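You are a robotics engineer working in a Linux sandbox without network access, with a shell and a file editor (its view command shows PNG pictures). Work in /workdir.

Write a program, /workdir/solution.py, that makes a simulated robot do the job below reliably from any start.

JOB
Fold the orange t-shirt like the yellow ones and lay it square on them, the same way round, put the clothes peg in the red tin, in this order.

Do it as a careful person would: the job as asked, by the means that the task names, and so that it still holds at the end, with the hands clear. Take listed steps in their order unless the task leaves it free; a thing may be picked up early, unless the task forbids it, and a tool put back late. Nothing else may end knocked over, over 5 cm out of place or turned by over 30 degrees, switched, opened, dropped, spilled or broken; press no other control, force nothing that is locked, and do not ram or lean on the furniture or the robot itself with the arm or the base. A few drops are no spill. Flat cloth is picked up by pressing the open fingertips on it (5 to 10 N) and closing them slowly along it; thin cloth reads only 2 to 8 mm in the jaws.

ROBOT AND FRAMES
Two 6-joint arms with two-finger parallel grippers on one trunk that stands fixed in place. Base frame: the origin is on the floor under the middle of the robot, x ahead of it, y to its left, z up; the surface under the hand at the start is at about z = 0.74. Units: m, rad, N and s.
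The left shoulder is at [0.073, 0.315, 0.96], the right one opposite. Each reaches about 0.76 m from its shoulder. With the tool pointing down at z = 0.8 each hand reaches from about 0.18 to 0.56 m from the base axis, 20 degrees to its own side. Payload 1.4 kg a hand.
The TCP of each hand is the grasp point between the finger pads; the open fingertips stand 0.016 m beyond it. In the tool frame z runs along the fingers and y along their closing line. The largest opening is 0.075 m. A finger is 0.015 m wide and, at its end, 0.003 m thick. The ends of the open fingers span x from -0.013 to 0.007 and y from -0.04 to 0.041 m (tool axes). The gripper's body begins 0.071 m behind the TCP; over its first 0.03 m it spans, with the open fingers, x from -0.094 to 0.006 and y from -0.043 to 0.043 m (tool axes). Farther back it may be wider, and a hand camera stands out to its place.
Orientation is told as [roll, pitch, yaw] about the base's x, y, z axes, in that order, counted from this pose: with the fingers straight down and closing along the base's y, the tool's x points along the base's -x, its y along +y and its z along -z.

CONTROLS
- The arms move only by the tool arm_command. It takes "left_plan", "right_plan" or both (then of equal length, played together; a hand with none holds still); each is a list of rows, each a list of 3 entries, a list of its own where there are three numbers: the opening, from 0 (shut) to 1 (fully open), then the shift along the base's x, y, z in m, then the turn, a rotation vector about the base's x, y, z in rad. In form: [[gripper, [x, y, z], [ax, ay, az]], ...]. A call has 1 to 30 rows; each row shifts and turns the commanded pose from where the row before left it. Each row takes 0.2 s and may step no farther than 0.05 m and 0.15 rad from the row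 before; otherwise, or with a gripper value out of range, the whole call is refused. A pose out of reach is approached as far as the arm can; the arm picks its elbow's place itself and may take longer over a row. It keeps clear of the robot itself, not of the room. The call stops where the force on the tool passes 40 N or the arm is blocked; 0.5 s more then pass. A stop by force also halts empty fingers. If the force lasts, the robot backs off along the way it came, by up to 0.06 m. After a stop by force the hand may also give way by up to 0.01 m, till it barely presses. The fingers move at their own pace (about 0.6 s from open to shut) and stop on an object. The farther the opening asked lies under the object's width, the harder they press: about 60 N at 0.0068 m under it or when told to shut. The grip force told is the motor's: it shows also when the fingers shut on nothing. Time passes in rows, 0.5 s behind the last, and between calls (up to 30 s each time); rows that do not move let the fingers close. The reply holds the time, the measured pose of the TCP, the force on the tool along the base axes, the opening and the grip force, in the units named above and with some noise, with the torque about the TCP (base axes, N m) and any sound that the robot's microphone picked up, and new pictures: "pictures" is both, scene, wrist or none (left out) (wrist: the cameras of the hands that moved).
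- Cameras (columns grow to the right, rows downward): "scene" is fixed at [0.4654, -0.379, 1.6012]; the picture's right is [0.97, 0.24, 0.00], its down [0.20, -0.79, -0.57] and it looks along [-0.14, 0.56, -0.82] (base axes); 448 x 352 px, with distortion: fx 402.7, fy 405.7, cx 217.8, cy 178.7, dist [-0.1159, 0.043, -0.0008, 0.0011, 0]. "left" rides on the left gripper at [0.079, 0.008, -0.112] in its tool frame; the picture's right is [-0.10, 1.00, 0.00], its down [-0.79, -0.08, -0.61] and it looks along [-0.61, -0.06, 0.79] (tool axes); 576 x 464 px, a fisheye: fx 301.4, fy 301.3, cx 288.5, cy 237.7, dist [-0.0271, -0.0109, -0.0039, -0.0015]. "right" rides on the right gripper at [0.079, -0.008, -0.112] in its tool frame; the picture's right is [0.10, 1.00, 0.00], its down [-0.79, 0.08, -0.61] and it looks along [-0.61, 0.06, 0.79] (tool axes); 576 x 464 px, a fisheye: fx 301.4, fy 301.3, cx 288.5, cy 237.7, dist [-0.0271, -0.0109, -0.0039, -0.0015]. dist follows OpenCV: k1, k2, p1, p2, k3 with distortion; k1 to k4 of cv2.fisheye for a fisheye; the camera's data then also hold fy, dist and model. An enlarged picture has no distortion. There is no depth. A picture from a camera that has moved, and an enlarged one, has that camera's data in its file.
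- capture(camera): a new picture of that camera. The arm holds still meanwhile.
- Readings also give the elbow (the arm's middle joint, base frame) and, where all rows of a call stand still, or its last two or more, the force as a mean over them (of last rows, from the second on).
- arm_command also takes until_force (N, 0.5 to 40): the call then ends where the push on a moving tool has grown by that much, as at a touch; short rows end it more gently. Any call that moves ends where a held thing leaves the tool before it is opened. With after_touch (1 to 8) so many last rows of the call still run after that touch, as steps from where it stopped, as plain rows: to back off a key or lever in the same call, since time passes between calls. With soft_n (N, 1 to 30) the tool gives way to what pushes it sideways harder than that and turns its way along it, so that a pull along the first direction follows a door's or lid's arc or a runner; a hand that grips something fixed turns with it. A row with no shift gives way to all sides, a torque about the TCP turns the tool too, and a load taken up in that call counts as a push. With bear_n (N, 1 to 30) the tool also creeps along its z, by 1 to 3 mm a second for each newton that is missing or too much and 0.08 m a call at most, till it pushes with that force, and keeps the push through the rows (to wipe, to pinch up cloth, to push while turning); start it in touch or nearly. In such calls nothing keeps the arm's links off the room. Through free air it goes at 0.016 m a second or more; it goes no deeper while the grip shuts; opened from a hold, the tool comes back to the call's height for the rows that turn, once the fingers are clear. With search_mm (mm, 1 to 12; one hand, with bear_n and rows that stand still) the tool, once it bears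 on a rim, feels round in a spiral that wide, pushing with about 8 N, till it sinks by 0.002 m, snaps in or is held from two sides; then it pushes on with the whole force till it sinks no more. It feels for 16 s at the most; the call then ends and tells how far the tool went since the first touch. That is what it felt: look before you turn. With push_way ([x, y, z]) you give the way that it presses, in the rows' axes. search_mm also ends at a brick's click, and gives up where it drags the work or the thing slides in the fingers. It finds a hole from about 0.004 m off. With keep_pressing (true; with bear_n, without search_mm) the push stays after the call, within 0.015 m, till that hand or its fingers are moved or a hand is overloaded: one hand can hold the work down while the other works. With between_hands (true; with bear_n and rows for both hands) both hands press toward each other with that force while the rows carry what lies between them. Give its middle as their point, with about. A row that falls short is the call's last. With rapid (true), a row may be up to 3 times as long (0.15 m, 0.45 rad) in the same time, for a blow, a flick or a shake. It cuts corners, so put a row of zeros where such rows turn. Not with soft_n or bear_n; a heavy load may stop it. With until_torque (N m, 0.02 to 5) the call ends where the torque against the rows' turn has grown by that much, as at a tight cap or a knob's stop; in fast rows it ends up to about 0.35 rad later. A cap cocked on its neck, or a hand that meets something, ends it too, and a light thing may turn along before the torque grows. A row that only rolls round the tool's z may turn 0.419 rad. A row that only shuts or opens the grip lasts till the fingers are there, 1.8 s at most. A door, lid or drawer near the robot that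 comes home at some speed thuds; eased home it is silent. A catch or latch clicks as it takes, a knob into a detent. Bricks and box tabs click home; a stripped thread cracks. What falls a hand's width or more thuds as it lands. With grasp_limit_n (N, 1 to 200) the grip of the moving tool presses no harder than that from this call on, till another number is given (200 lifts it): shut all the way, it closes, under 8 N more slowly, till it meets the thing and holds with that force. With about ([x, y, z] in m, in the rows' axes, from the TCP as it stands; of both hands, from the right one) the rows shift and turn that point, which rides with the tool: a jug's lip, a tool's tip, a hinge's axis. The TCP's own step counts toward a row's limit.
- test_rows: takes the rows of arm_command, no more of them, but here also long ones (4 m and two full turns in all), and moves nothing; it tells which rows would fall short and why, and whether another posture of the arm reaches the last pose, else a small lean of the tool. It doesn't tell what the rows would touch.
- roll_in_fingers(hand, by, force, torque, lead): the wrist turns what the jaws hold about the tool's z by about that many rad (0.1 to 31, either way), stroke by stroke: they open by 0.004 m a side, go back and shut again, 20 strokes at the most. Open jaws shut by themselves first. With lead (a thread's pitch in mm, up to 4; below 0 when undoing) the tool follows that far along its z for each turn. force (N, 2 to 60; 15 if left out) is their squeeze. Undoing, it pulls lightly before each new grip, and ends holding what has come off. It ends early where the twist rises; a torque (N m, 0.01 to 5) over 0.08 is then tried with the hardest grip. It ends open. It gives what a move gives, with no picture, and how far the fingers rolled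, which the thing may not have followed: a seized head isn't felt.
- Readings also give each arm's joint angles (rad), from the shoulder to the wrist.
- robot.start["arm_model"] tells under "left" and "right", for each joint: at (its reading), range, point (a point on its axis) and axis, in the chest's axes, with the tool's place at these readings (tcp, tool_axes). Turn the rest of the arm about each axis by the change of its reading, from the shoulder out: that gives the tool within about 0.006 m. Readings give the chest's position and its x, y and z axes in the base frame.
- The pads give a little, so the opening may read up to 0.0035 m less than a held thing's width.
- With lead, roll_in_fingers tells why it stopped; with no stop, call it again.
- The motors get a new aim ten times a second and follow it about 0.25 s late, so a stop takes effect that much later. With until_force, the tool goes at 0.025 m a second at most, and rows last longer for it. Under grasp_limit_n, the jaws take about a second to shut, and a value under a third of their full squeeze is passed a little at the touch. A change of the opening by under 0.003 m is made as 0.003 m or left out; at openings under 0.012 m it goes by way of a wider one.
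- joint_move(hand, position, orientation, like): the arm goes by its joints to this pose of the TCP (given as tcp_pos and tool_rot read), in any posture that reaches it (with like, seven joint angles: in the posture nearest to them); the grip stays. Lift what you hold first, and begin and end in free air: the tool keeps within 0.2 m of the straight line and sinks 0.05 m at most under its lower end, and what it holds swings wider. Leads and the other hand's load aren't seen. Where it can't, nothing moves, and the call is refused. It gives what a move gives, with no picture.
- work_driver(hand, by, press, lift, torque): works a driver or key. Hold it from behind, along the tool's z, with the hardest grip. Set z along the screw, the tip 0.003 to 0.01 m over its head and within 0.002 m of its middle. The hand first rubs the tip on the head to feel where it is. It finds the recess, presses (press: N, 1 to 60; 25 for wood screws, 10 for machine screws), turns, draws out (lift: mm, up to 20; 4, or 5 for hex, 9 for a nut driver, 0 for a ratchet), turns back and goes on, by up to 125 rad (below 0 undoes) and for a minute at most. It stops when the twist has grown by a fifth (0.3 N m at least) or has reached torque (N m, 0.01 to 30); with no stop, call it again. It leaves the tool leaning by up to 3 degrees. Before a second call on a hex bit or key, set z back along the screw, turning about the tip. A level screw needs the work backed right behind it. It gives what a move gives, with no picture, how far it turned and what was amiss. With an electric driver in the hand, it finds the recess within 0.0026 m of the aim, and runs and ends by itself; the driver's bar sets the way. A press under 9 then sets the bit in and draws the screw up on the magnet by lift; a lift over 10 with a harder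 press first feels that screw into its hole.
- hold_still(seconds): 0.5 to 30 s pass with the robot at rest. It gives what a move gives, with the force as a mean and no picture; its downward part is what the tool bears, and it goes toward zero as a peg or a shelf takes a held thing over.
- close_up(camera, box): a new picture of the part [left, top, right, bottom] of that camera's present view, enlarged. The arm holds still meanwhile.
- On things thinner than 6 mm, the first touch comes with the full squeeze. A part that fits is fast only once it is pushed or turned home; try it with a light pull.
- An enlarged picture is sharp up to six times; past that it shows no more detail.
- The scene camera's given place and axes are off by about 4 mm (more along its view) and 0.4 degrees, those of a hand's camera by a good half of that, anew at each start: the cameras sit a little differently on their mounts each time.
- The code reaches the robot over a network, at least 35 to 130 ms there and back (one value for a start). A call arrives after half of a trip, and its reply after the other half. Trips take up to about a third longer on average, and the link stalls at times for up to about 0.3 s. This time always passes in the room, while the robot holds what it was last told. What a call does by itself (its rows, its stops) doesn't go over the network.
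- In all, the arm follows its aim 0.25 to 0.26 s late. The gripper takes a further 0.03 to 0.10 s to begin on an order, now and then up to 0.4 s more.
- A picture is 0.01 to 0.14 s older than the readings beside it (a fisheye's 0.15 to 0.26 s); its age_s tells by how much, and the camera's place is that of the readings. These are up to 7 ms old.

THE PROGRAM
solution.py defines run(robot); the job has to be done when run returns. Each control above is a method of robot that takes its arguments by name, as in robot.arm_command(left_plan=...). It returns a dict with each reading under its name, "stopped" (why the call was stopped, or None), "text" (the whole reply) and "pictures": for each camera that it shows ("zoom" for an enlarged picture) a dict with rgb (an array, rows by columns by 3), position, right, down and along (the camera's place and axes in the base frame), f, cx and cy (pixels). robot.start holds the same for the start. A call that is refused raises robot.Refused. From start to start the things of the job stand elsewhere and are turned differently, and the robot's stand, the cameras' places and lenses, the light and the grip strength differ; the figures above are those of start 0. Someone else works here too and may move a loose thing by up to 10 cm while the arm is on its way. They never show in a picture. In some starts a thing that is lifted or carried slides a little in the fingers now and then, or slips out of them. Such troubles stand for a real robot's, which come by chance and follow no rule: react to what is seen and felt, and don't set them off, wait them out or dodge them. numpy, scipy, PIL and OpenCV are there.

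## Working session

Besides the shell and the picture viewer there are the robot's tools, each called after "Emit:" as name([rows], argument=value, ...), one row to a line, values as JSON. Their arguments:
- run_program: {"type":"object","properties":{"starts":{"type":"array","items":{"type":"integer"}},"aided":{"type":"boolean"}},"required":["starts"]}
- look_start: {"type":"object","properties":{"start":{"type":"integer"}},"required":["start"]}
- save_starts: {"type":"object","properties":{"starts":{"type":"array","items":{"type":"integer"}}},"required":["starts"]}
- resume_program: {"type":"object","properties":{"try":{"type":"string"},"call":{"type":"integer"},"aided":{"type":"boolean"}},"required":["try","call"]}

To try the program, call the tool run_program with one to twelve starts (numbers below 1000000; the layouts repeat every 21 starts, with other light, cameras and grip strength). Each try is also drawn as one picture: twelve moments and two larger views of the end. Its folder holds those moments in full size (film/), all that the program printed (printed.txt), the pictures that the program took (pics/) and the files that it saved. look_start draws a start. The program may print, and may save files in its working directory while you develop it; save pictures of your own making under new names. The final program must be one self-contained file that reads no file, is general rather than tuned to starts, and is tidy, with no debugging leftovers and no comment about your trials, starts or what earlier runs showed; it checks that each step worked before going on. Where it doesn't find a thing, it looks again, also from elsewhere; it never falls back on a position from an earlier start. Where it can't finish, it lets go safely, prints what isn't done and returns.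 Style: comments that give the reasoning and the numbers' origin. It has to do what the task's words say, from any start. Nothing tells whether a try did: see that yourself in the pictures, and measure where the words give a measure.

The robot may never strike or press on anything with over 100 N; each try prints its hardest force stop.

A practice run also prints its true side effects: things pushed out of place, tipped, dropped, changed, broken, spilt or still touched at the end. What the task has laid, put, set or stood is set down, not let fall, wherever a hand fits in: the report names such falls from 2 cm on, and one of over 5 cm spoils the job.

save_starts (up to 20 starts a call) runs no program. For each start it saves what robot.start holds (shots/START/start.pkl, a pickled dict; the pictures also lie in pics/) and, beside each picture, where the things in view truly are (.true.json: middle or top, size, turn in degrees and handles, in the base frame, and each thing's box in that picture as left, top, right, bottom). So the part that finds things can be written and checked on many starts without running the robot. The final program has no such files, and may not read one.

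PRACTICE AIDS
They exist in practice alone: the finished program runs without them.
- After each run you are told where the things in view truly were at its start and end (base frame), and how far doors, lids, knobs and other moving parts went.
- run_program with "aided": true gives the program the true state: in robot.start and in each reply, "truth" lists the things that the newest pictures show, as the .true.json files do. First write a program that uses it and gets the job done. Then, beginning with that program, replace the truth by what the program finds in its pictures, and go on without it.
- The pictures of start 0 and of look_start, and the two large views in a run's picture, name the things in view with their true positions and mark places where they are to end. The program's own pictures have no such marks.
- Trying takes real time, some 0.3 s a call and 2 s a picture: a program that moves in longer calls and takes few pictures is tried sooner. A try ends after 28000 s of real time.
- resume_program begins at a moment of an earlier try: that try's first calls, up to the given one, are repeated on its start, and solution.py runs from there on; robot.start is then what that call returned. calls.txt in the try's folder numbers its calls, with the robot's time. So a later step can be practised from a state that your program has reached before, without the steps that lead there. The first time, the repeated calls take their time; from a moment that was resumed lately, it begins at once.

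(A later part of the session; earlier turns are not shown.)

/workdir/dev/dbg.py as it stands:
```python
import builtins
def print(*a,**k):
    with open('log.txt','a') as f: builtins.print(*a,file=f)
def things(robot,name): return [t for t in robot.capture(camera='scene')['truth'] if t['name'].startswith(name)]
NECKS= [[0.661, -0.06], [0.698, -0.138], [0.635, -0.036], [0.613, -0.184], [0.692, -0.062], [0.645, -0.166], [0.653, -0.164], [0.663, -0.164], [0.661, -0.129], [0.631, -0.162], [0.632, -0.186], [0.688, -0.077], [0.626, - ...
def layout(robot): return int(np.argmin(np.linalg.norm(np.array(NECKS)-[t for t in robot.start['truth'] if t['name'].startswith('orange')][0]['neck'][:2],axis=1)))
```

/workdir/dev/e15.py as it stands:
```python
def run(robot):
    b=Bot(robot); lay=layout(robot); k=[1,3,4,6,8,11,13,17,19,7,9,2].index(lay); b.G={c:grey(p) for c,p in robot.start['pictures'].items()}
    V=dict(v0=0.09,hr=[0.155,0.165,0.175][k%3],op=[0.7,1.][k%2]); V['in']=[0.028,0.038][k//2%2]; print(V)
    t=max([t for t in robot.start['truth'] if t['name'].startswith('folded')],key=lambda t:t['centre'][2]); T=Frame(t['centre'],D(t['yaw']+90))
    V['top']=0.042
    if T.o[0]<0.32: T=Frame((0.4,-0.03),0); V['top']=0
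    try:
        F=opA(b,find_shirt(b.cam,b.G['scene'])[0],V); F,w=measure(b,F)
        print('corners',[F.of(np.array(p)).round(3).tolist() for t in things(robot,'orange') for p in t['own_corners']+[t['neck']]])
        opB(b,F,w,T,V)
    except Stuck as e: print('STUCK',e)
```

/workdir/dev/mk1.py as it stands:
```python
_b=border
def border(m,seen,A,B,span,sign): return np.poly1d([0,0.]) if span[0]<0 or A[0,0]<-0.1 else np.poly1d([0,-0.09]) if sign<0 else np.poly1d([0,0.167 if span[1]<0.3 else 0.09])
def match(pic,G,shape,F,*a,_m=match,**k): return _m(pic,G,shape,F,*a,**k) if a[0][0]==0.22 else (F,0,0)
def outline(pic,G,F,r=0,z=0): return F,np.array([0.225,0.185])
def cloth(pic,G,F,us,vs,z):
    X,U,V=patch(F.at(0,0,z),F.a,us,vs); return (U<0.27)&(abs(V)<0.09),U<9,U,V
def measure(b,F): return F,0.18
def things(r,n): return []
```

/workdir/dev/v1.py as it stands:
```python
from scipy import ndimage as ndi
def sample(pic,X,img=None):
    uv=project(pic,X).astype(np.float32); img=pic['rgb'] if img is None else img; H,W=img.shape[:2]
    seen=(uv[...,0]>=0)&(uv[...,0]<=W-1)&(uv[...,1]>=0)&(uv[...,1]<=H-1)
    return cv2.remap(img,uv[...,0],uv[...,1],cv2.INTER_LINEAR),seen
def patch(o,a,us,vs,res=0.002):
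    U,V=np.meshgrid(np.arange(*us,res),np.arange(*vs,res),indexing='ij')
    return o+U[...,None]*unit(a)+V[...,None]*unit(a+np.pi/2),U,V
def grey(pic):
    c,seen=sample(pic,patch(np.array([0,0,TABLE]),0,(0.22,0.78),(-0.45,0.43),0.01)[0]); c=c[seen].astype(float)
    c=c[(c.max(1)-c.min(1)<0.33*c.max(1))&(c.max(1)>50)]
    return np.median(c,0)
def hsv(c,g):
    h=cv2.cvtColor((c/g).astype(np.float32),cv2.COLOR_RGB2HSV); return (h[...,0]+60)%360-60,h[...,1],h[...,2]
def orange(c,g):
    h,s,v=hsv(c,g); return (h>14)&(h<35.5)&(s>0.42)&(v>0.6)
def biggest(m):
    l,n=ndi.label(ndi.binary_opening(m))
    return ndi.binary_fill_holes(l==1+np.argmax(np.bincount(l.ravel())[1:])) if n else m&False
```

View /workdir/dev/o1.png

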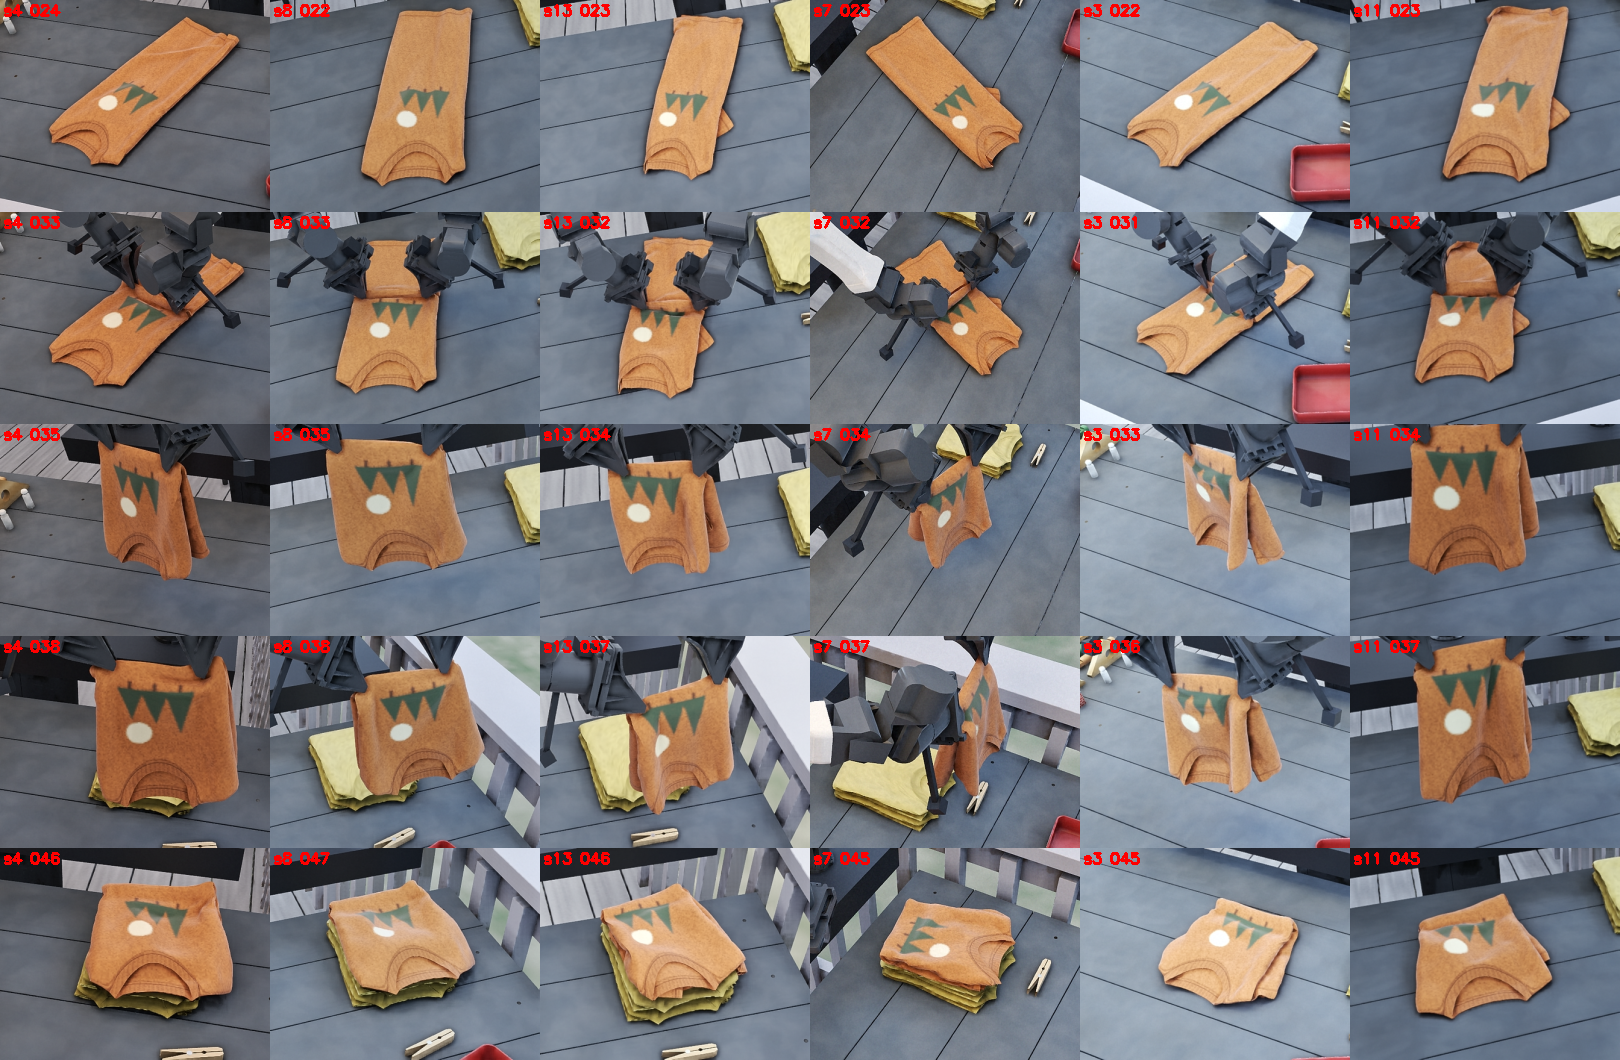

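```bash
cd /workdir/dev; ls; wc -l c4.py dbg.py v1.py v3.py s4.py e15.py; cat c4.py
```

```text
an14.py
an15.py
an16.py
an17.py
an18.py
an19.py
an20.py
base.py
c2.py
c3.py
c4.py
cdata.pkl
cmodel.py
col.py
core.py
cpar.npy
cpar.pkl
d1.py
d2.py
d3.py
dbg.py
e1.py
e10.py
e11.py
e12.py
e13.py
e14.py
e15.py
e2.py
e3.py
e4.py
e5.py
e6.py
e7.py
e8.py
e9.py
f2.py
fake.py
fitc.py
fitc2.py
k1.py
log.sh
m_left0.png
m_left1.png
m_right0.png
m_right1.png
m_scene0.png
m_scene1.png
mk.sh
mk1.py
mk2.sh
mock.py
mont.py
o.png
o1.png
o1.py
o10.py
o11.py
o12.py
o2.py
o3.py
o4.py
o5.py
o6.py
o7.py
o8.py
o9.py
ov.py
p1.py
pin.py
plot.py
reach.py
s1.py
s2.py
s3.py
s4.py
sheet.py
v1.py
v2.py
v3.py
zs.py
zs2.py
  137 c4.py
    6 dbg.py
   19 v1.py
   43 v3.py
   85 s4.py
   11 e15.py
  301 total
import numpy as np, cv2
from scipy.spatial.transform import Rotation as Rot
SIDES=('left','right'); UP=np.array([0,0,1.]); TABLE=0.74; D=np.radians
DOWN=np.diag([-1.,1.,-1.]); TIP=np.array([-0.003,0,0.014])
BASE={'left':np.array([0.06,0.3,0.96]),'right':np.array([0.06,-0.3,0.96])}
def rot(v): return Rot.from_rotvec(v).as_matrix()
def rvec(R): return Rot.from_matrix(R).as_rotvec()
def tool(yaw=0.,pitch=0.,roll=0.): return rot([0,0,yaw])@rot([0,-pitch,0])@rot([roll,0,0])@DOWN
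def unit(a): return np.array([np.cos(a),np.sin(a),0.])
def slerp(A,B,t): return rot(t*rvec(B@A.T))@A
def bearing(d): return np.arctan2(d[1],d[0])
def flat(d): return np.hypot(d[0],d[1])
def joints(h,tip,R):
    w=tip-R@(TIP+[0.044,0,0.1663])-BASE[h]; z=R[...,2]; x=R[...,0]
    az=np.arctan2(w[...,1],w[...,0]); c,s=np.cos(az),np.sin(az)
    zr=z[...,0]*c+z[...,1]*s; pitch=np.arctan2(z[...,2],zr); q5=np.arcsin(np.clip(z[...,1]*c-z[...,0]*s,-1,1))
    r=np.hypot(w[...,0],w[...,1])-0.02-0.074*np.cos(pitch); up=w[...,2]-0.074*np.sin(pitch); d=np.hypot(r,up)
    q4=np.arctan2(up,r)-np.arccos(np.clip((d*d+0.2522**2-0.264**2)/(2*d*0.2522),-1,1))-0.24-pitch
    a=np.stack([np.sin(pitch)*c,np.sin(pitch)*s,-np.cos(pitch)],-1)
    q6=np.arctan2((np.cross(a,x)*z).sum(-1),(a*x).sum(-1))
    return d,q4,q5,q6
def strain(h,tip,R,spare):
    d,q4,q5,q6=joints(h,tip,R)
    return np.maximum.reduce([d-0.516+spare,0.1*(abs(q4)-1.54)+spare,0.1*(abs(q5)-1.54)+spare,0.1*(abs(q6)-2.06)+spare,0*d])
def lean(h,tip,R,spare=0.012):
    ax=np.cross(tip-BASE[h],UP); Rs=rot(np.arange(0,1.6,0.01)[:,None]*ax/np.linalg.norm(ax))@R
    e=strain(h,tip,Rs,spare); i=np.argmin(e+0.004*np.arange(len(e))*0.01)
    return Rs[i],e[i]-spare
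def project(p,X):
    d=np.asarray(X,float)-p['position']
    x,y,z=d@p['right'],d@p['down'],d@p['along']
    fy=p.get('fy',p['f'])
    if p.get('model')=='fisheye':
        r=np.hypot(x,y); t=np.arctan2(r,z); k=p['dist']
        td=t*(1+k[0]*t**2+k[1]*t**4+k[2]*t**6+k[3]*t**8); s=td/np.maximum(r,1e-9)
        u,v=x*s,y*s; ok=t<1.15
    else:
        ok=z>0.01; z=np.where(ok,z,1); u,v=x/z,y/z
        if 'dist' in p and p.get('model')=='radial':
            k1,k2,p1,p2,k3=p['dist']; r2=u*u+v*v; ok=ok&(r2<1.2); g=1+k1*r2+k2*r2**2+k3*r2**3
            u,v=u*g+2*p1*u*v+p2*(r2+2*u*u), v*g+p1*(r2+2*v*v)+2*p2*u*v
    return np.stack([np.where(ok,p['f']*u+p['cx'],-1e4),np.where(ok,fy*v+p['cy'],-1e4)],-1)
WRIST=np.array([0.044,0,0.1663]); UPPER,FORE,LINK=0.264,0.2522,0.074
def ik(h,p,R):
    w=p-R@WRIST-BASE[h]; az=bearing(w); r=unit(az); z=R[:,2]; x=R[:,0]
    pitch=np.arctan2(z[2],z@r); out=flat(w)-0.02-LINK*np.cos(pitch); up=w[2]-LINK*np.sin(pitch); d=min(np.hypot(out,up),UPPER+FORE-1e-6)
    el=np.arctan2(up,out)+np.arccos((d*d+UPPER**2-FORE**2)/(2*d*UPPER)); fo=np.arctan2(up,out)-np.arccos((d*d+FORE**2-UPPER**2)/(2*d*FORE))
    a=np.sin(pitch)*r-np.cos(pitch)*UP
    return np.array([az,el,fo-el,(pitch-fo+np.pi)%(2*np.pi)-np.pi,np.arcsin(np.clip(z@np.cross(UP,r),-1,1)),np.arctan2(np.cross(a,x)@z,a@x)])
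def fk(h,q):
    r=unit(q[0]); el,fo,pitch=np.cumsum(q[1:4]); ray=lambda t:np.cos(t)*r+np.sin(t)*UP
    z=np.cos(q[4])*ray(pitch)+np.sin(q[4])*np.cross(UP,r); a=ray(pitch-np.pi/2); x=np.cos(q[5])*a+np.sin(q[5])*np.cross(z,a)
    R=np.stack([x,np.cross(z,x),z],1)
    return BASE[h]+0.02*r+UPPER*ray(el)+FORE*ray(fo)+LINK*ray(pitch)+R@WRIST,R

def band(q): return np.array([0.006,0.016+0.016*np.cos(q[1]),0.017,0.0255,0.023,0.023])
SAG=np.array([0,0.004,0.004,0,0,0])
def order(h,q,slip): return fk(h,q+SAG+band(q)*slip)
PRESS=dict(push_way=[0,0,-1])
class Bot:
    def __init__(s,robot):
        s.r=robot; s.last=robot.start; s.cam=robot.start['pictures'].get('scene') or robot.capture(camera='scene')['pictures']['scene']
        s.grip={h:min(1.,s.last[h+'_width']/0.075) if s.last[h+'_width']>0.012 else 0. for h in SIDES}
        s.slip={h:np.zeros(6) for h in SIDES}; s.aim={h:order(h,s.q(h),0) for h in SIDES}; s.sure={h:False for h in SIDES}; s.quiet=False
    def pos(s,h): return np.array(s.last[h+'_tcp_pos'])
    def R(s,h): return Rot.from_euler('xyz',s.last[h+'_tool_rot']).as_matrix()@DOWN
    def tip(s,h): return s.pos(h)+s.R(h)@TIP
    def q(s,h): return ik(h,s.pos(h),s.R(h))
    def say(s,tag,hs,want=None):
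        L=s.last; mm=lambda x:(x*1000).round().astype(int).tolist()
        for h in hs:
            e='' if want is None else f"e={mm(s.tip(h)-want[h][0])} {np.degrees(rvec(s.R(h)@want[h][1].T)).round().astype(int).tolist()}"
            print(f"{L['time']:5.1f} {tag} {h[0]} {mm(s.tip(h))} r={np.degrees(L[h+'_tool_rot']).round().astype(int).tolist()} Fz={L[h+'_wrist_force'][2]} w={L[h+'_width']*1000:.1f}",e,L['stopped'] or '',*[f'!! {k[-20:]}: {v}' for k,v in L.items() if k.startswith(h+' ') and 'joints allow' not in k or 'sound' in k])
    def send(s,rows,slip=None,**kw):
        before={h:s.q(h) for h in rows}
        s.last=s.r.arm_command(**{h+'_plan':r for h,r in rows.items()},**kw)
        ok=not s.last['stopped'] and not any('out of reach' in k for k in s.last)
        for h in rows:
            s.grip[h]=rows[h][-1][0]; p,R=s.aim[h]; q=s.q(h)
            for _,d,t in rows[h]: p,R=p+d,rot(t)@R
            if 'bear_n' in kw:
                s.slip[h]=np.clip((ik(h,s.pos(h)-0.02*UP,s.R(h))-q)/0.006,-1,1); p,R=order(h,q,s.slip[h]); s.aim[h]=(p-0.005*UP,R); s.sure[h]=False
            elif not ok: s.slip[h]=np.zeros(6); s.aim[h]=(s.pos(h),s.R(h)); s.sure[h]=False
            elif slip:
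                s.slip[h]=slip[h]; p2,R2=order(h,q,slip[h]); k=0.6 if s.sure[h] else 1.; s.aim[h]=(p+k*(p2-p),slerp(R,R2,k)); s.sure[h]=True
            else: s.aim[h]=(p,R)
        return ok
    def plan(s,way,speed,turn,spare):
        hs=list(way); cur={h:(s.tip(h),s.R(h)) for h in hs}; q={h:s.q(h) for h in hs}; slip=dict(s.slip); aim=dict(s.aim); rows={h:[] for h in hs}; slips=[]
        for i in range(len(way[hs[0]])):
            end={h:(np.array(way[h][i][0],float),lean(h,np.array(way[h][i][0],float),way[h][i][1],spare)[0]) for h in hs}
            n=int(max(1,np.ceil(max(max(np.linalg.norm(end[h][0]-cur[h][0])/speed,np.linalg.norm(rvec(end[h][1]@cur[h][1].T))/turn) for h in hs)/0.2)))
            for j in range(1,n+1):
                d={}
                for h in hs:
                    t=cur[h][0]+(end[h][0]-cur[h][0])*j/n
                    R,e=lean(h,t,slerp(cur[h][1],end[h][1],j/n),spare)
                    if e>0: print('  unreachable',h,t.round(3),round(e,3))
                    q2=ik(h,t-R@TIP,R); slip[h]=np.clip(slip[h]+(q2-q[h])/0.006,-1,1); q[h]=q2
                    p,R=order(h,q2,slip[h]); d[h]=(p-aim[h][0],rvec(R@aim[h][1].T)); aim[h]=(p,R)
                m=int(np.ceil(max(max(np.linalg.norm(a)/0.049,np.linalg.norm(b)/0.148) for a,b in d.values())+1e-9))
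                for h in hs: rows[h]+=[[s.grip[h],(d[h][0]/m).tolist(),(d[h][1]/m).tolist()]]*m
                slips+=[dict(slip)]*m
            cur=end
        return rows,slips,end
    def move(s,tag='',speed=0.2,turn=0.65,tol=None,spare=0.014,kw={},**way):
        way={h:(w if isinstance(w,list) else [w]) for h,w in way.items()}
        rows,slips,end=s.plan(way,speed,turn,spare); ok=True
        for i in range(0,len(slips),30):
            ok=s.send({h:rows[h][i:i+30] for h in way},slips[i:i+30][-1] if i+30>=len(slips) else None,**kw)
            if not ok: break
        s.say(tag,way,end)
        for _ in range(2):
            if s.last['stopped']: break
            off={h:[end[h]] for h in way if not ok or tol and (np.linalg.norm(s.tip(h)-end[h][0])>tol or np.linalg.norm(rvec(s.R(h)@end[h][1].T))>6*tol)}
            if not off: break
            if not ok: spare+=0.01
            rows,slips,_=s.plan(off,min(speed,0.1),turn,spare)
            ok=s.send({h:r[:30] for h,r in rows.items()},slips[:30][-1],**kw); s.say(tag+'+',off,end)
        return ok
    def jaws(s,seq,creep=0.,**kw):
        n=max(len(v) for v in seq.values())
        ok=s.send({h:[[float(g),[0,0,creep],[0,0,0]] for g in list(v)+[v[-1]]*(n-len(v))] for h,v in seq.items()},**kw); s.say('jaws',seq); return ok
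    def touch(s,hs,n):
        for _ in range(3):
            z={h:s.tip(h)[2] for h in hs}
            s.jaws({h:[s.grip[h]]*4 for h in hs},bear_n=n,**PRESS)
            hs=[h for h in hs if s.last[h+'_wrist_force'][2]<0.55*n]
            if not hs: break
    def zoom(s,pts):
        p=s.cam; uv=project(p,np.array(pts,float)); H,W=p['rgb'].shape[:2]
        a=np.clip(uv.min(0),0,[W-20,H-20]); b=np.clip(uv.max(0),a+20,[W,H])
        return s.r.close_up(camera='scene',box=[int(a[0]),int(a[1]),int(b[0]),int(b[1])])['pictures']['zoom']
    def near(s,c,d=0.1): return s.zoom([np.array(c)+d*np.array([i,j,k]) for i in(-1,1) for j in(-1,1) for k in(-.2,.2)])
    def wrist(s,h): return s.r.capture(camera=h)['pictures'][h]
def frame(t):
    c=np.array(t['own_corners']); o=(c[0]+c[1])/2; u=np.array(t['neck'])-o; u[2]=0; u/=np.linalg.norm(u); return o,u,np.cross(UP,u),np.arctan2(u[1],u[0])
```

```bash
cd /workdir/dev; cat dbg.py v1.py v3.py
```

```text
import builtins
def print(*a,**k):
    with open('log.txt','a') as f: builtins.print(*a,file=f)
def things(robot,name): return [t for t in robot.capture(camera='scene')['truth'] if t['name'].startswith(name)]
NECKS= [[0.661, -0.06], [0.698, -0.138], [0.635, -0.036], [0.613, -0.184], [0.692, -0.062], [0.645, -0.166], [0.653, -0.164], [0.663, -0.164], [0.661, -0.129], [0.631, -0.162], [0.632, -0.186], [0.688, -0.077], [0.626, -0.223], [0.764, -0.159], [0.64, -0.099], [0.63, -0.126], [0.654, -0.041], [0.704, -0.151], [0.619, -0.1], [0.702, -0.043], [0.639, -0.024]]
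def layout(robot): return int(np.argmin(np.linalg.norm(np.array(NECKS)-[t for t in robot.start['truth'] if t['name'].startswith('orange')][0]['neck'][:2],axis=1)))
from scipy import ndimage as ndi
def sample(pic,X,img=None):
    uv=project(pic,X).astype(np.float32); img=pic['rgb'] if img is None else img; H,W=img.shape[:2]
    seen=(uv[...,0]>=0)&(uv[...,0]<=W-1)&(uv[...,1]>=0)&(uv[...,1]<=H-1)
    return cv2.remap(img,uv[...,0],uv[...,1],cv2.INTER_LINEAR),seen
def patch(o,a,us,vs,res=0.002):
    U,V=np.meshgrid(np.arange(*us,res),np.arange(*vs,res),indexing='ij')
    return o+U[...,None]*unit(a)+V[...,None]*unit(a+np.pi/2),U,V
def grey(pic):
    c,seen=sample(pic,patch(np.array([0,0,TABLE]),0,(0.22,0.78),(-0.45,0.43),0.01)[0]); c=c[seen].astype(float)
    c=c[(c.max(1)-c.min(1)<0.33*c.max(1))&(c.max(1)>50)]
    return np.median(c,0)
def hsv(c,g):
    h=cv2.cvtColor((c/g).astype(np.float32),cv2.COLOR_RGB2HSV); return (h[...,0]+60)%360-60,h[...,1],h[...,2]
def orange(c,g):
    h,s,v=hsv(c,g); return (h>14)&(h<35.5)&(s>0.42)&(v>0.6)
def biggest(m):
    l,n=ndi.label(ndi.binary_opening(m))
    return ndi.binary_fill_holes(l==1+np.argmax(np.bincount(l.ravel())[1:])) if n else m&False
HALF=[(0,0),(0,0.167),(0.266,0.167),(0.248,0.203),(0.343,0.260),(0.412,0.147),(0.453,0.054),(0.439,0)]
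SHIRT=np.array(HALF+[(u,-v) for u,v in HALF[-2:0:-1]])
class Frame:
    def __init__(s,o,a): s.o=np.array([o[0],o[1],TABLE]); s.a=a; s.u=unit(a); s.v=unit(a+np.pi/2)
    def at(s,u,v,z=0.): return s.o+u*s.u+v*s.v+z*UP
    def of(s,P): return np.array([(P-s.o)@s.u,(P-s.o)@s.v])
    def __repr__(s): return f'F({s.o[0]:.3f},{s.o[1]:.3f},{np.degrees(s.a):.1f})'
def evidence(pic,X,G):
    c,seen=sample(pic,X); h,s,v=hsv(c,G)
    return seen*(orange(c,G).astype(np.float32)-((s<0.3)&(v>0.5)))
def match(pic,G,shape,F,centre,radius,shift,turns=(0.,),res=0.002,z=0.003,pull=0.):
    n,m=int(radius/res),int(shift/res); big=np.zeros((2*(n+m)+1,)*2,np.float32)
    cv2.fillPoly(big,[(((shape-centre)/res+n+m)[:,::-1]*16).round().astype(np.int32)],1,shift=4)
    C=F.at(*centre,z); k=np.arange(-m,m+1)*res; best=None; span=(-n*res,(n+0.5)*res)
    for t in turns:
        X,U,V=patch(C,F.a+t,span,span,res); E=(evidence(pic,X,G)*(np.hypot(U,V)<radius)).astype(np.float32)
        S=cv2.matchTemplate(big,E,cv2.TM_CCORR)*res**2-pull*(k[:,None]**2+k**2+(radius*t)**2)
        i,j=np.unravel_index(S.argmax(),S.shape)
        if best is None or S[i,j]>best[0]:
            inside=big[i:i+2*n+1,j:j+2*n+1]>0
            best=(S[i,j],Frame(Frame(C,F.a+t).at(-k[i]-centre[0],-k[j]-centre[1]),F.a+t),(E[inside]>0).sum()*res**2,((E[inside]<0).sum()+(E[~inside]>0).sum())*res**2)
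    return best[1:]
def find_shirt(pic,G):
    F=match(pic,G,SHIRT,Frame([0.25,-0.14],0),(0.22,0),0.45,0.2,np.arange(-0.7,0.71,0.05),0.006)[0]
    return match(pic,G,SHIRT,F,(0.22,0),0.33,0.02,np.arange(-0.05,0.051,0.01))
def cloth(pic,G,F,us,vs,z):
    X,U,V=patch(F.at(0,0,z),F.a,us,vs); c,seen=sample(pic,X); return biggest(orange(c,G)&seen),seen,U,V
def border(m,seen,A,B,span,sign):
    "line B=c0+c1*A along the mask's low (sign -1) or high side; A runs along axis 0"
    pts=[]
    for i in np.flatnonzero((A[:,0]>span[0])&(A[:,0]<span[1])&m.any(1)):
        j=np.flatnonzero(m[i])[0 if sign<0 else -1]
        if 1<j<m.shape[1]-2 and seen[i,j+2*sign]: pts.append((A[i,0],B[i,j]+sign*0.001))
    if len(pts)<10: return None
    a,b=np.array(pts).T; w=np.ones(len(a))
    for _ in range(6): c=np.polyfit(a,b,1,w=w); e=b-np.polyval(c,a); w=1/np.sqrt(1+(e/0.003)**2)
    return np.poly1d(c)
def outline(pic,G,F,r=0.2,z=0.012):
    m,seen,U,V=cloth(pic,G,F,(-r,r),(-r,r),z); P=np.stack([U[m],V[m]],1); ts=np.arange(-0.5,0.5,0.01)
    def ext(t): q=P@np.array([[np.cos(t),-np.sin(t)],[np.sin(t),np.cos(t)]]); return np.percentile(q,[1,99],axis=0)
    t=ts[np.argmin([np.prod(np.diff(ext(t),axis=0)) for t in ts])]; e=ext(t); size=(e[1]-e[0])/0.98
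    F=Frame(Frame(F.o,F.a+t).at(*e.mean(0)),F.a+t); print('outline',F,size.round(3).tolist(),'fill',round(m.sum()*4e-6/np.prod(size),3))
    return F,size
```

```bash
cd /workdir/dev; cat s4.py e15.py; cat mk.sh mk2.sh log.sh
```

```text
def stand(h,P,yaw,spare=0.018,least=0.):
    az=bearing(P-BASE[h]); best=None
    for k in np.arange(0,1.01,0.1):
        y=yaw+k*((az-yaw+np.pi)%(2*np.pi)-np.pi)
        for p in np.arange(least,1.3,0.03):
            if max(strain(h,P+z*UP,tool(y,p),spare) for z in (0,0.04))<=0:
                c=p+0.7*abs(y-yaw)
                if best is None or c<best[0]: best=(c,tool(y,p))
                break
    return best[1] if best else tool(az,1.2)
def both(b,tag,ls,**k): return b.move(tag,left=[l[0] for l in ls],right=[l[1] for l in ls],**k)
PARK={'left':(np.array([0.3,0.36,0.95]),tool(0)),'right':(np.array([0.22,-0.52,0.93]),tool(-0.9))}
def park(b,hs=SIDES,d=0*UP):
    b.move('park',speed=0.22,**{h:[(b.tip(h)+0.04*UP+d,b.R(h)),(np.r_[(b.tip(h)+d)[:2],0.88],b.R(h)),PARK[h]] for h in hs})
KP=np.array([80,80,80,10,10,10.])
def jac(h,q,at=0*TIP):
    p,R=fk(h,q); J=[]
    for i in range(6):
        p2,R2=fk(h,q+1e-5*np.eye(6)[i]); J.append(np.r_[p2+R2@at-p-R@at,rvec(R2@R.T)]/1e-5)
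    return np.array(J).T
def press(b,tg,n,grips=None):
    "tg: hand -> (tip,R) of the contact"
    rows={}; slip={}
    for h,(P,R) in tg.items():
        q=ik(h,P-R@TIP,R); tau=jac(h,q,TIP).T@[0,0,-n,0,0,0]; s1=np.clip(b.slip[h]+(q-b.q(h))/0.006,-1,1)
        slip[h]=np.clip(s1+tau/KP/0.01,-1,1); aim=b.aim[h]; rows[h]=[]
        for k in (0,0,0.25,0.5,0.75,1):
            p,R2=order(h,q+k*tau/KP,s1+k*(slip[h]-s1)); f=0.5 if not rows[h] else 1
            d,t=f*(p-aim[0]),f*rvec(R2@aim[1].T); rows[h].append([b.grip[h],d.tolist(),t.tolist()]); aim=(aim[0]+d,rot(t)@aim[1])
    b.send(rows); b.slip.update(slip); b.say('press',tg,tg)

class Stuck(Exception): pass
def pinch(b,op,least,thick=0.,n=4.5,tries=3,**tg):
    todo=list(tg)
    for h in tg: b.grip[h]=op
    for k in range(tries):
        b.move('above',speed=0.15,**{h:[(tg[h][0]+(0.04+thick)*UP,tg[h][1])]*2+[(tg[h][0]+(0.02+thick)*UP,tg[h][1])] for h in todo})
        press(b,{h:(tg[h][0]+(0.004+thick/2)*UP,tg[h][1]) for h in todo},n+k)
        if not b.jaws({h:list(np.arange(op-0.05,0.15,-0.05))+[0,0,0] for h in todo},creep=-0.0001):
            b.jaws({h:[0,0,0] for h in todo})
        b.move('up',speed=0.1,**{h:(tg[h][0]+0.02*UP,tg[h][1]) for h in todo})
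        todo=[h for h in todo if b.last[h+'_width']<least]
        if not todo or k==tries-1: break
        print('MISS',todo); b.jaws({h:[op] for h in todo})
    if min(b.last[h+'_width'] for h in tg)<0.001: raise Stuck('pinch')
def opA(b,F,V):
    B=BASE['right']; ph,ps=(0.03,V['v0']),(0.4,V['v0']); Ph,Ps=F.at(*ph),F.at(*ps); a=F.a; d=0
    while flat(Ps-d*F.u-B)>0.62 and (Ph-d*F.u)[0]>0.23: d+=0.005
    b.grip={h:0.5 for h in SIDES}; out=np.interp(Ph[0],[0.2,0.3],[-0.6,-0.15])
    b.move('clear',speed=0.24,left=[(np.array([0.3,0.25,0.95]),tool(0)),(Ph+0.06*UP,tool(a,out))],right=[(np.array([0.38,-0.2,0.93]),tool(0,0.3)),(np.array([0.52,-0.28,0.87]),tool(0,0.6))])
    pinch(b,0.5,0.002,left=(Ph,tool(a,out)))
    b.move('pull',speed=0.1,left=(Ph-d*F.u+0.02*UP,tool(a-0.3,min(out,-0.4),-0.5)))
    if d: F=match(b.near(F.at(0.3-d,0.05),0.22),b.G['scene'],SHIRT,Frame(F.o-d*F.u,a),np.array((0.36,0.05)),0.22,0.05,np.arange(-0.2,0.21,0.02))[0]; print('pulled',round(d,3),F)
    Ps=F.at(*ps); Rr=stand('right',Ps,(bearing(Ps-B)+F.a)/2,least=0.4); pinch(b,0.5,0.002,right=(Ps,Rr))
    P0=b.tip('left'); d=b.tip('right')-P0; a0=bearing(d); L=np.linalg.norm(d); print('L0',L.round(3)); M0=P0+d/2; M0[2]=TABLE; L=max(L,0.365)+0.01
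    S=Frame([0.30,0.085],D(-18)); al=S.a
    def line(M,ang,dz=0.,out=0.,roll=0.):
        e=unit(ang)*np.sqrt(L*L-dz*dz)/2+dz/2*UP
        return (M-e,tool(ang,out,roll)),(M+e,tool(ang+0.25,0.55))
    M1=S.at(L/2-0.02,0.02); hr=V['hr']
    both(b,'lift',[line(M0+0.08*UP+[0,0.01,0],a0-0.05,0,min(out,-0.4),-0.4)]+[line(M0+(M1-M0)*k+(0.1+0.25*k)*UP,a0+(al-a0)*k,0.05*k,-0.4*(1-k),-0.4*(1-k)) for k in (0.25,0.5,0.75,1)],speed=0.15)
    def at(v,z,dz=0.,roll=0.): return line(S.at(L/2,v,z),al,dz,0,roll)
    both(b,'lay',[at(-0.04,0.31,0.03),at(-0.125,0.235,0.01,-0.3),at(-0.2,hr+0.005,0,-0.45),at(-0.17,hr,0,-0.35),at(-0.08,0.09,0,-0.1),at(-0.02,0.03),at(0,0.018)],speed=0.1)
    b.jaws({h:[0.35] for h in SIDES}); park(b,d=0.015*S.v)
    return Frame(S.at(-0.03,-0.08),al)
def measure(b,F):
    pic=b.zoom([F.at(i,j) for i in(-0.04,0.5) for j in(-0.15,0.15)]); m,seen,U,W=cloth(pic,b.G['scene'],F,(-0.06,0.52),(-0.2,0.2),0.006)
    near=border(m,seen,U,W,(0.03,0.4),-1); far=border(m,seen,U,W,(0.03,0.4),1); hem=border(m.T,seen.T,W.T,U.T,(near(0)+0.02,far(0)-0.02),-1)
    print('STRIP right',near([0,0.42]).round(3),'left',far([0,0.42]).round(3),'width',(far-near)([0,0.42]).round(3),'hem',hem([-0.09,0.09]).round(3),'end',U[m].max().round(3))
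    mid=(near+far)/2; return Frame(F.at(hem(mid(0)),mid(0)),F.a+np.arctan(mid[1])),(far-near)(0.22)
def opB(b,F,w,T,V):
    pv=max(0.054,w/2-V['in']); uf=0.216; op=V['op']; b.grip={h:op for h in SIDES}
    def pair(Q,u,z,tl,tr,half=pv+0.004,out=0.,twist=0.): return (Q.at(u,half,z),rot(Q.v*out)@tool(Q.a-np.pi/2+twist,D(tl))),(Q.at(u,-half,z),rot(Q.v*out*2)@tool(Q.a+np.pi/2+2*out,D(tr)))
    both(b,'go',[pair(F,uf,0.12,38,40,0.12),pair(F,uf,0.06,38,40,pv)],speed=0.22)
    l,r=pair(F,uf,0,38,40,pv); pinch(b,op,0.005,thick=0.005,tries=1,left=l,right=r); b.near(F.at(uf,0),0.2)
    both(b,'lift',[pair(F,uf,0.1,38,40),pair(F,uf,0.29,38,45)],speed=0.1); b.near(F.at(uf,0,0.16),0.17)
    top=V['top']; h0=top+0.235-op*0.03
    twist=max(0,bearing(T.at(-0.05,0.01)-BASE['left'])-T.a-0.3); tl,tr=(5,58) if top else (38,40)
    both(b,'carry',[pair(T,0.13,0.3,tl+10,tr)],speed=0.15); b.near(T.at(0.1,0,0.18),0.17)
    end=-0.1145+op*0.025
    both(b,'lay',[pair(T,0.13,h0+0.01,tl+10,tr),pair(T,0.08,h0-0.025,tl+10,tr),pair(T,0.0,top+0.105,tl+5,tr,out=0.05,twist=twist/2),pair(T,end,top+0.025,tl,tr,out=0.1,twist=twist)],speed=0.08); b.near(T.at(0,0,0.05),0.17)
    b.jaws({h:[0.3,0.45] for h in SIDES})
    both(b,'off',[pair(T,end-0.015,top+0.07,tl,tr,pv+0.01,out=0.1,twist=twist),pair(T,end,top+0.15,tl,tr,pv+0.03,out=0.1,twist=twist)],speed=0.1)
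    b.move('away',speed=0.22,right=[(np.array([0.3,-0.2,0.95]),tool(0.5)),PARK['right']],left=[(np.array([0.27,0.3,0.99]),tool(-1.2)),(np.array([0.27,0.02 if top else 0.4,0.99]),tool(-1.2 if top else 0))])
    pic=b.near(T.at(0,0,0.045),0.17); Q,sz=outline(pic,b.G['scene'],T,z=0.01+top); print('FINAL',T.of(Q.o).round(3),round(np.degrees(Q.a-T.a)),sz.round(3))
def run(robot):
    b=Bot(robot); lay=layout(robot); k=[1,3,4,6,8,11,13,17,19,7,9,2].index(lay); b.G={c:grey(p) for c,p in robot.start['pictures'].items()}
    V=dict(v0=0.09,hr=[0.155,0.165,0.175][k%3],op=[0.7,1.][k%2]); V['in']=[0.028,0.038][k//2%2]; print(V)
    t=max([t for t in robot.start['truth'] if t['name'].startswith('folded')],key=lambda t:t['centre'][2]); T=Frame(t['centre'],D(t['yaw']+90))
    V['top']=0.042
    if T.o[0]<0.32: T=Frame((0.4,-0.03),0); V['top']=0
    try:
        F=opA(b,find_shirt(b.cam,b.G['scene'])[0],V); F,w=measure(b,F)
        print('corners',[F.of(np.array(p)).round(3).tolist() for t in things(robot,'orange') for p in t['own_corners']+[t['neck']]])
        opB(b,F,w,T,V)
    except Stuck as e: print('STUCK',e)
#!/bin/bash
cd /workdir/dev; cat "$@" > ../solution.py; date
#!/bin/bash
python3 mock.py $1 mk1.py 2>&1 | awk '/TIGHT/{t=$0; getline; if ($0 ~ /TIGHT/) getline; print t, $2; next} /start|unre|Error|time|Trace|line/{print}' | sed 's/  */ /g' | grep -v ": 1[0-9]} "
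#!/bin/bash
d=/workdir/runs/$(printf %03d $1)_start$2; cat $d/log.txt $d/printed.txt 2>/dev/null | sed -e 's/, /,/g' -e 's/  */ /g' -e 's/as far as the arm can: //' | cut -c1-${3:-230}
```

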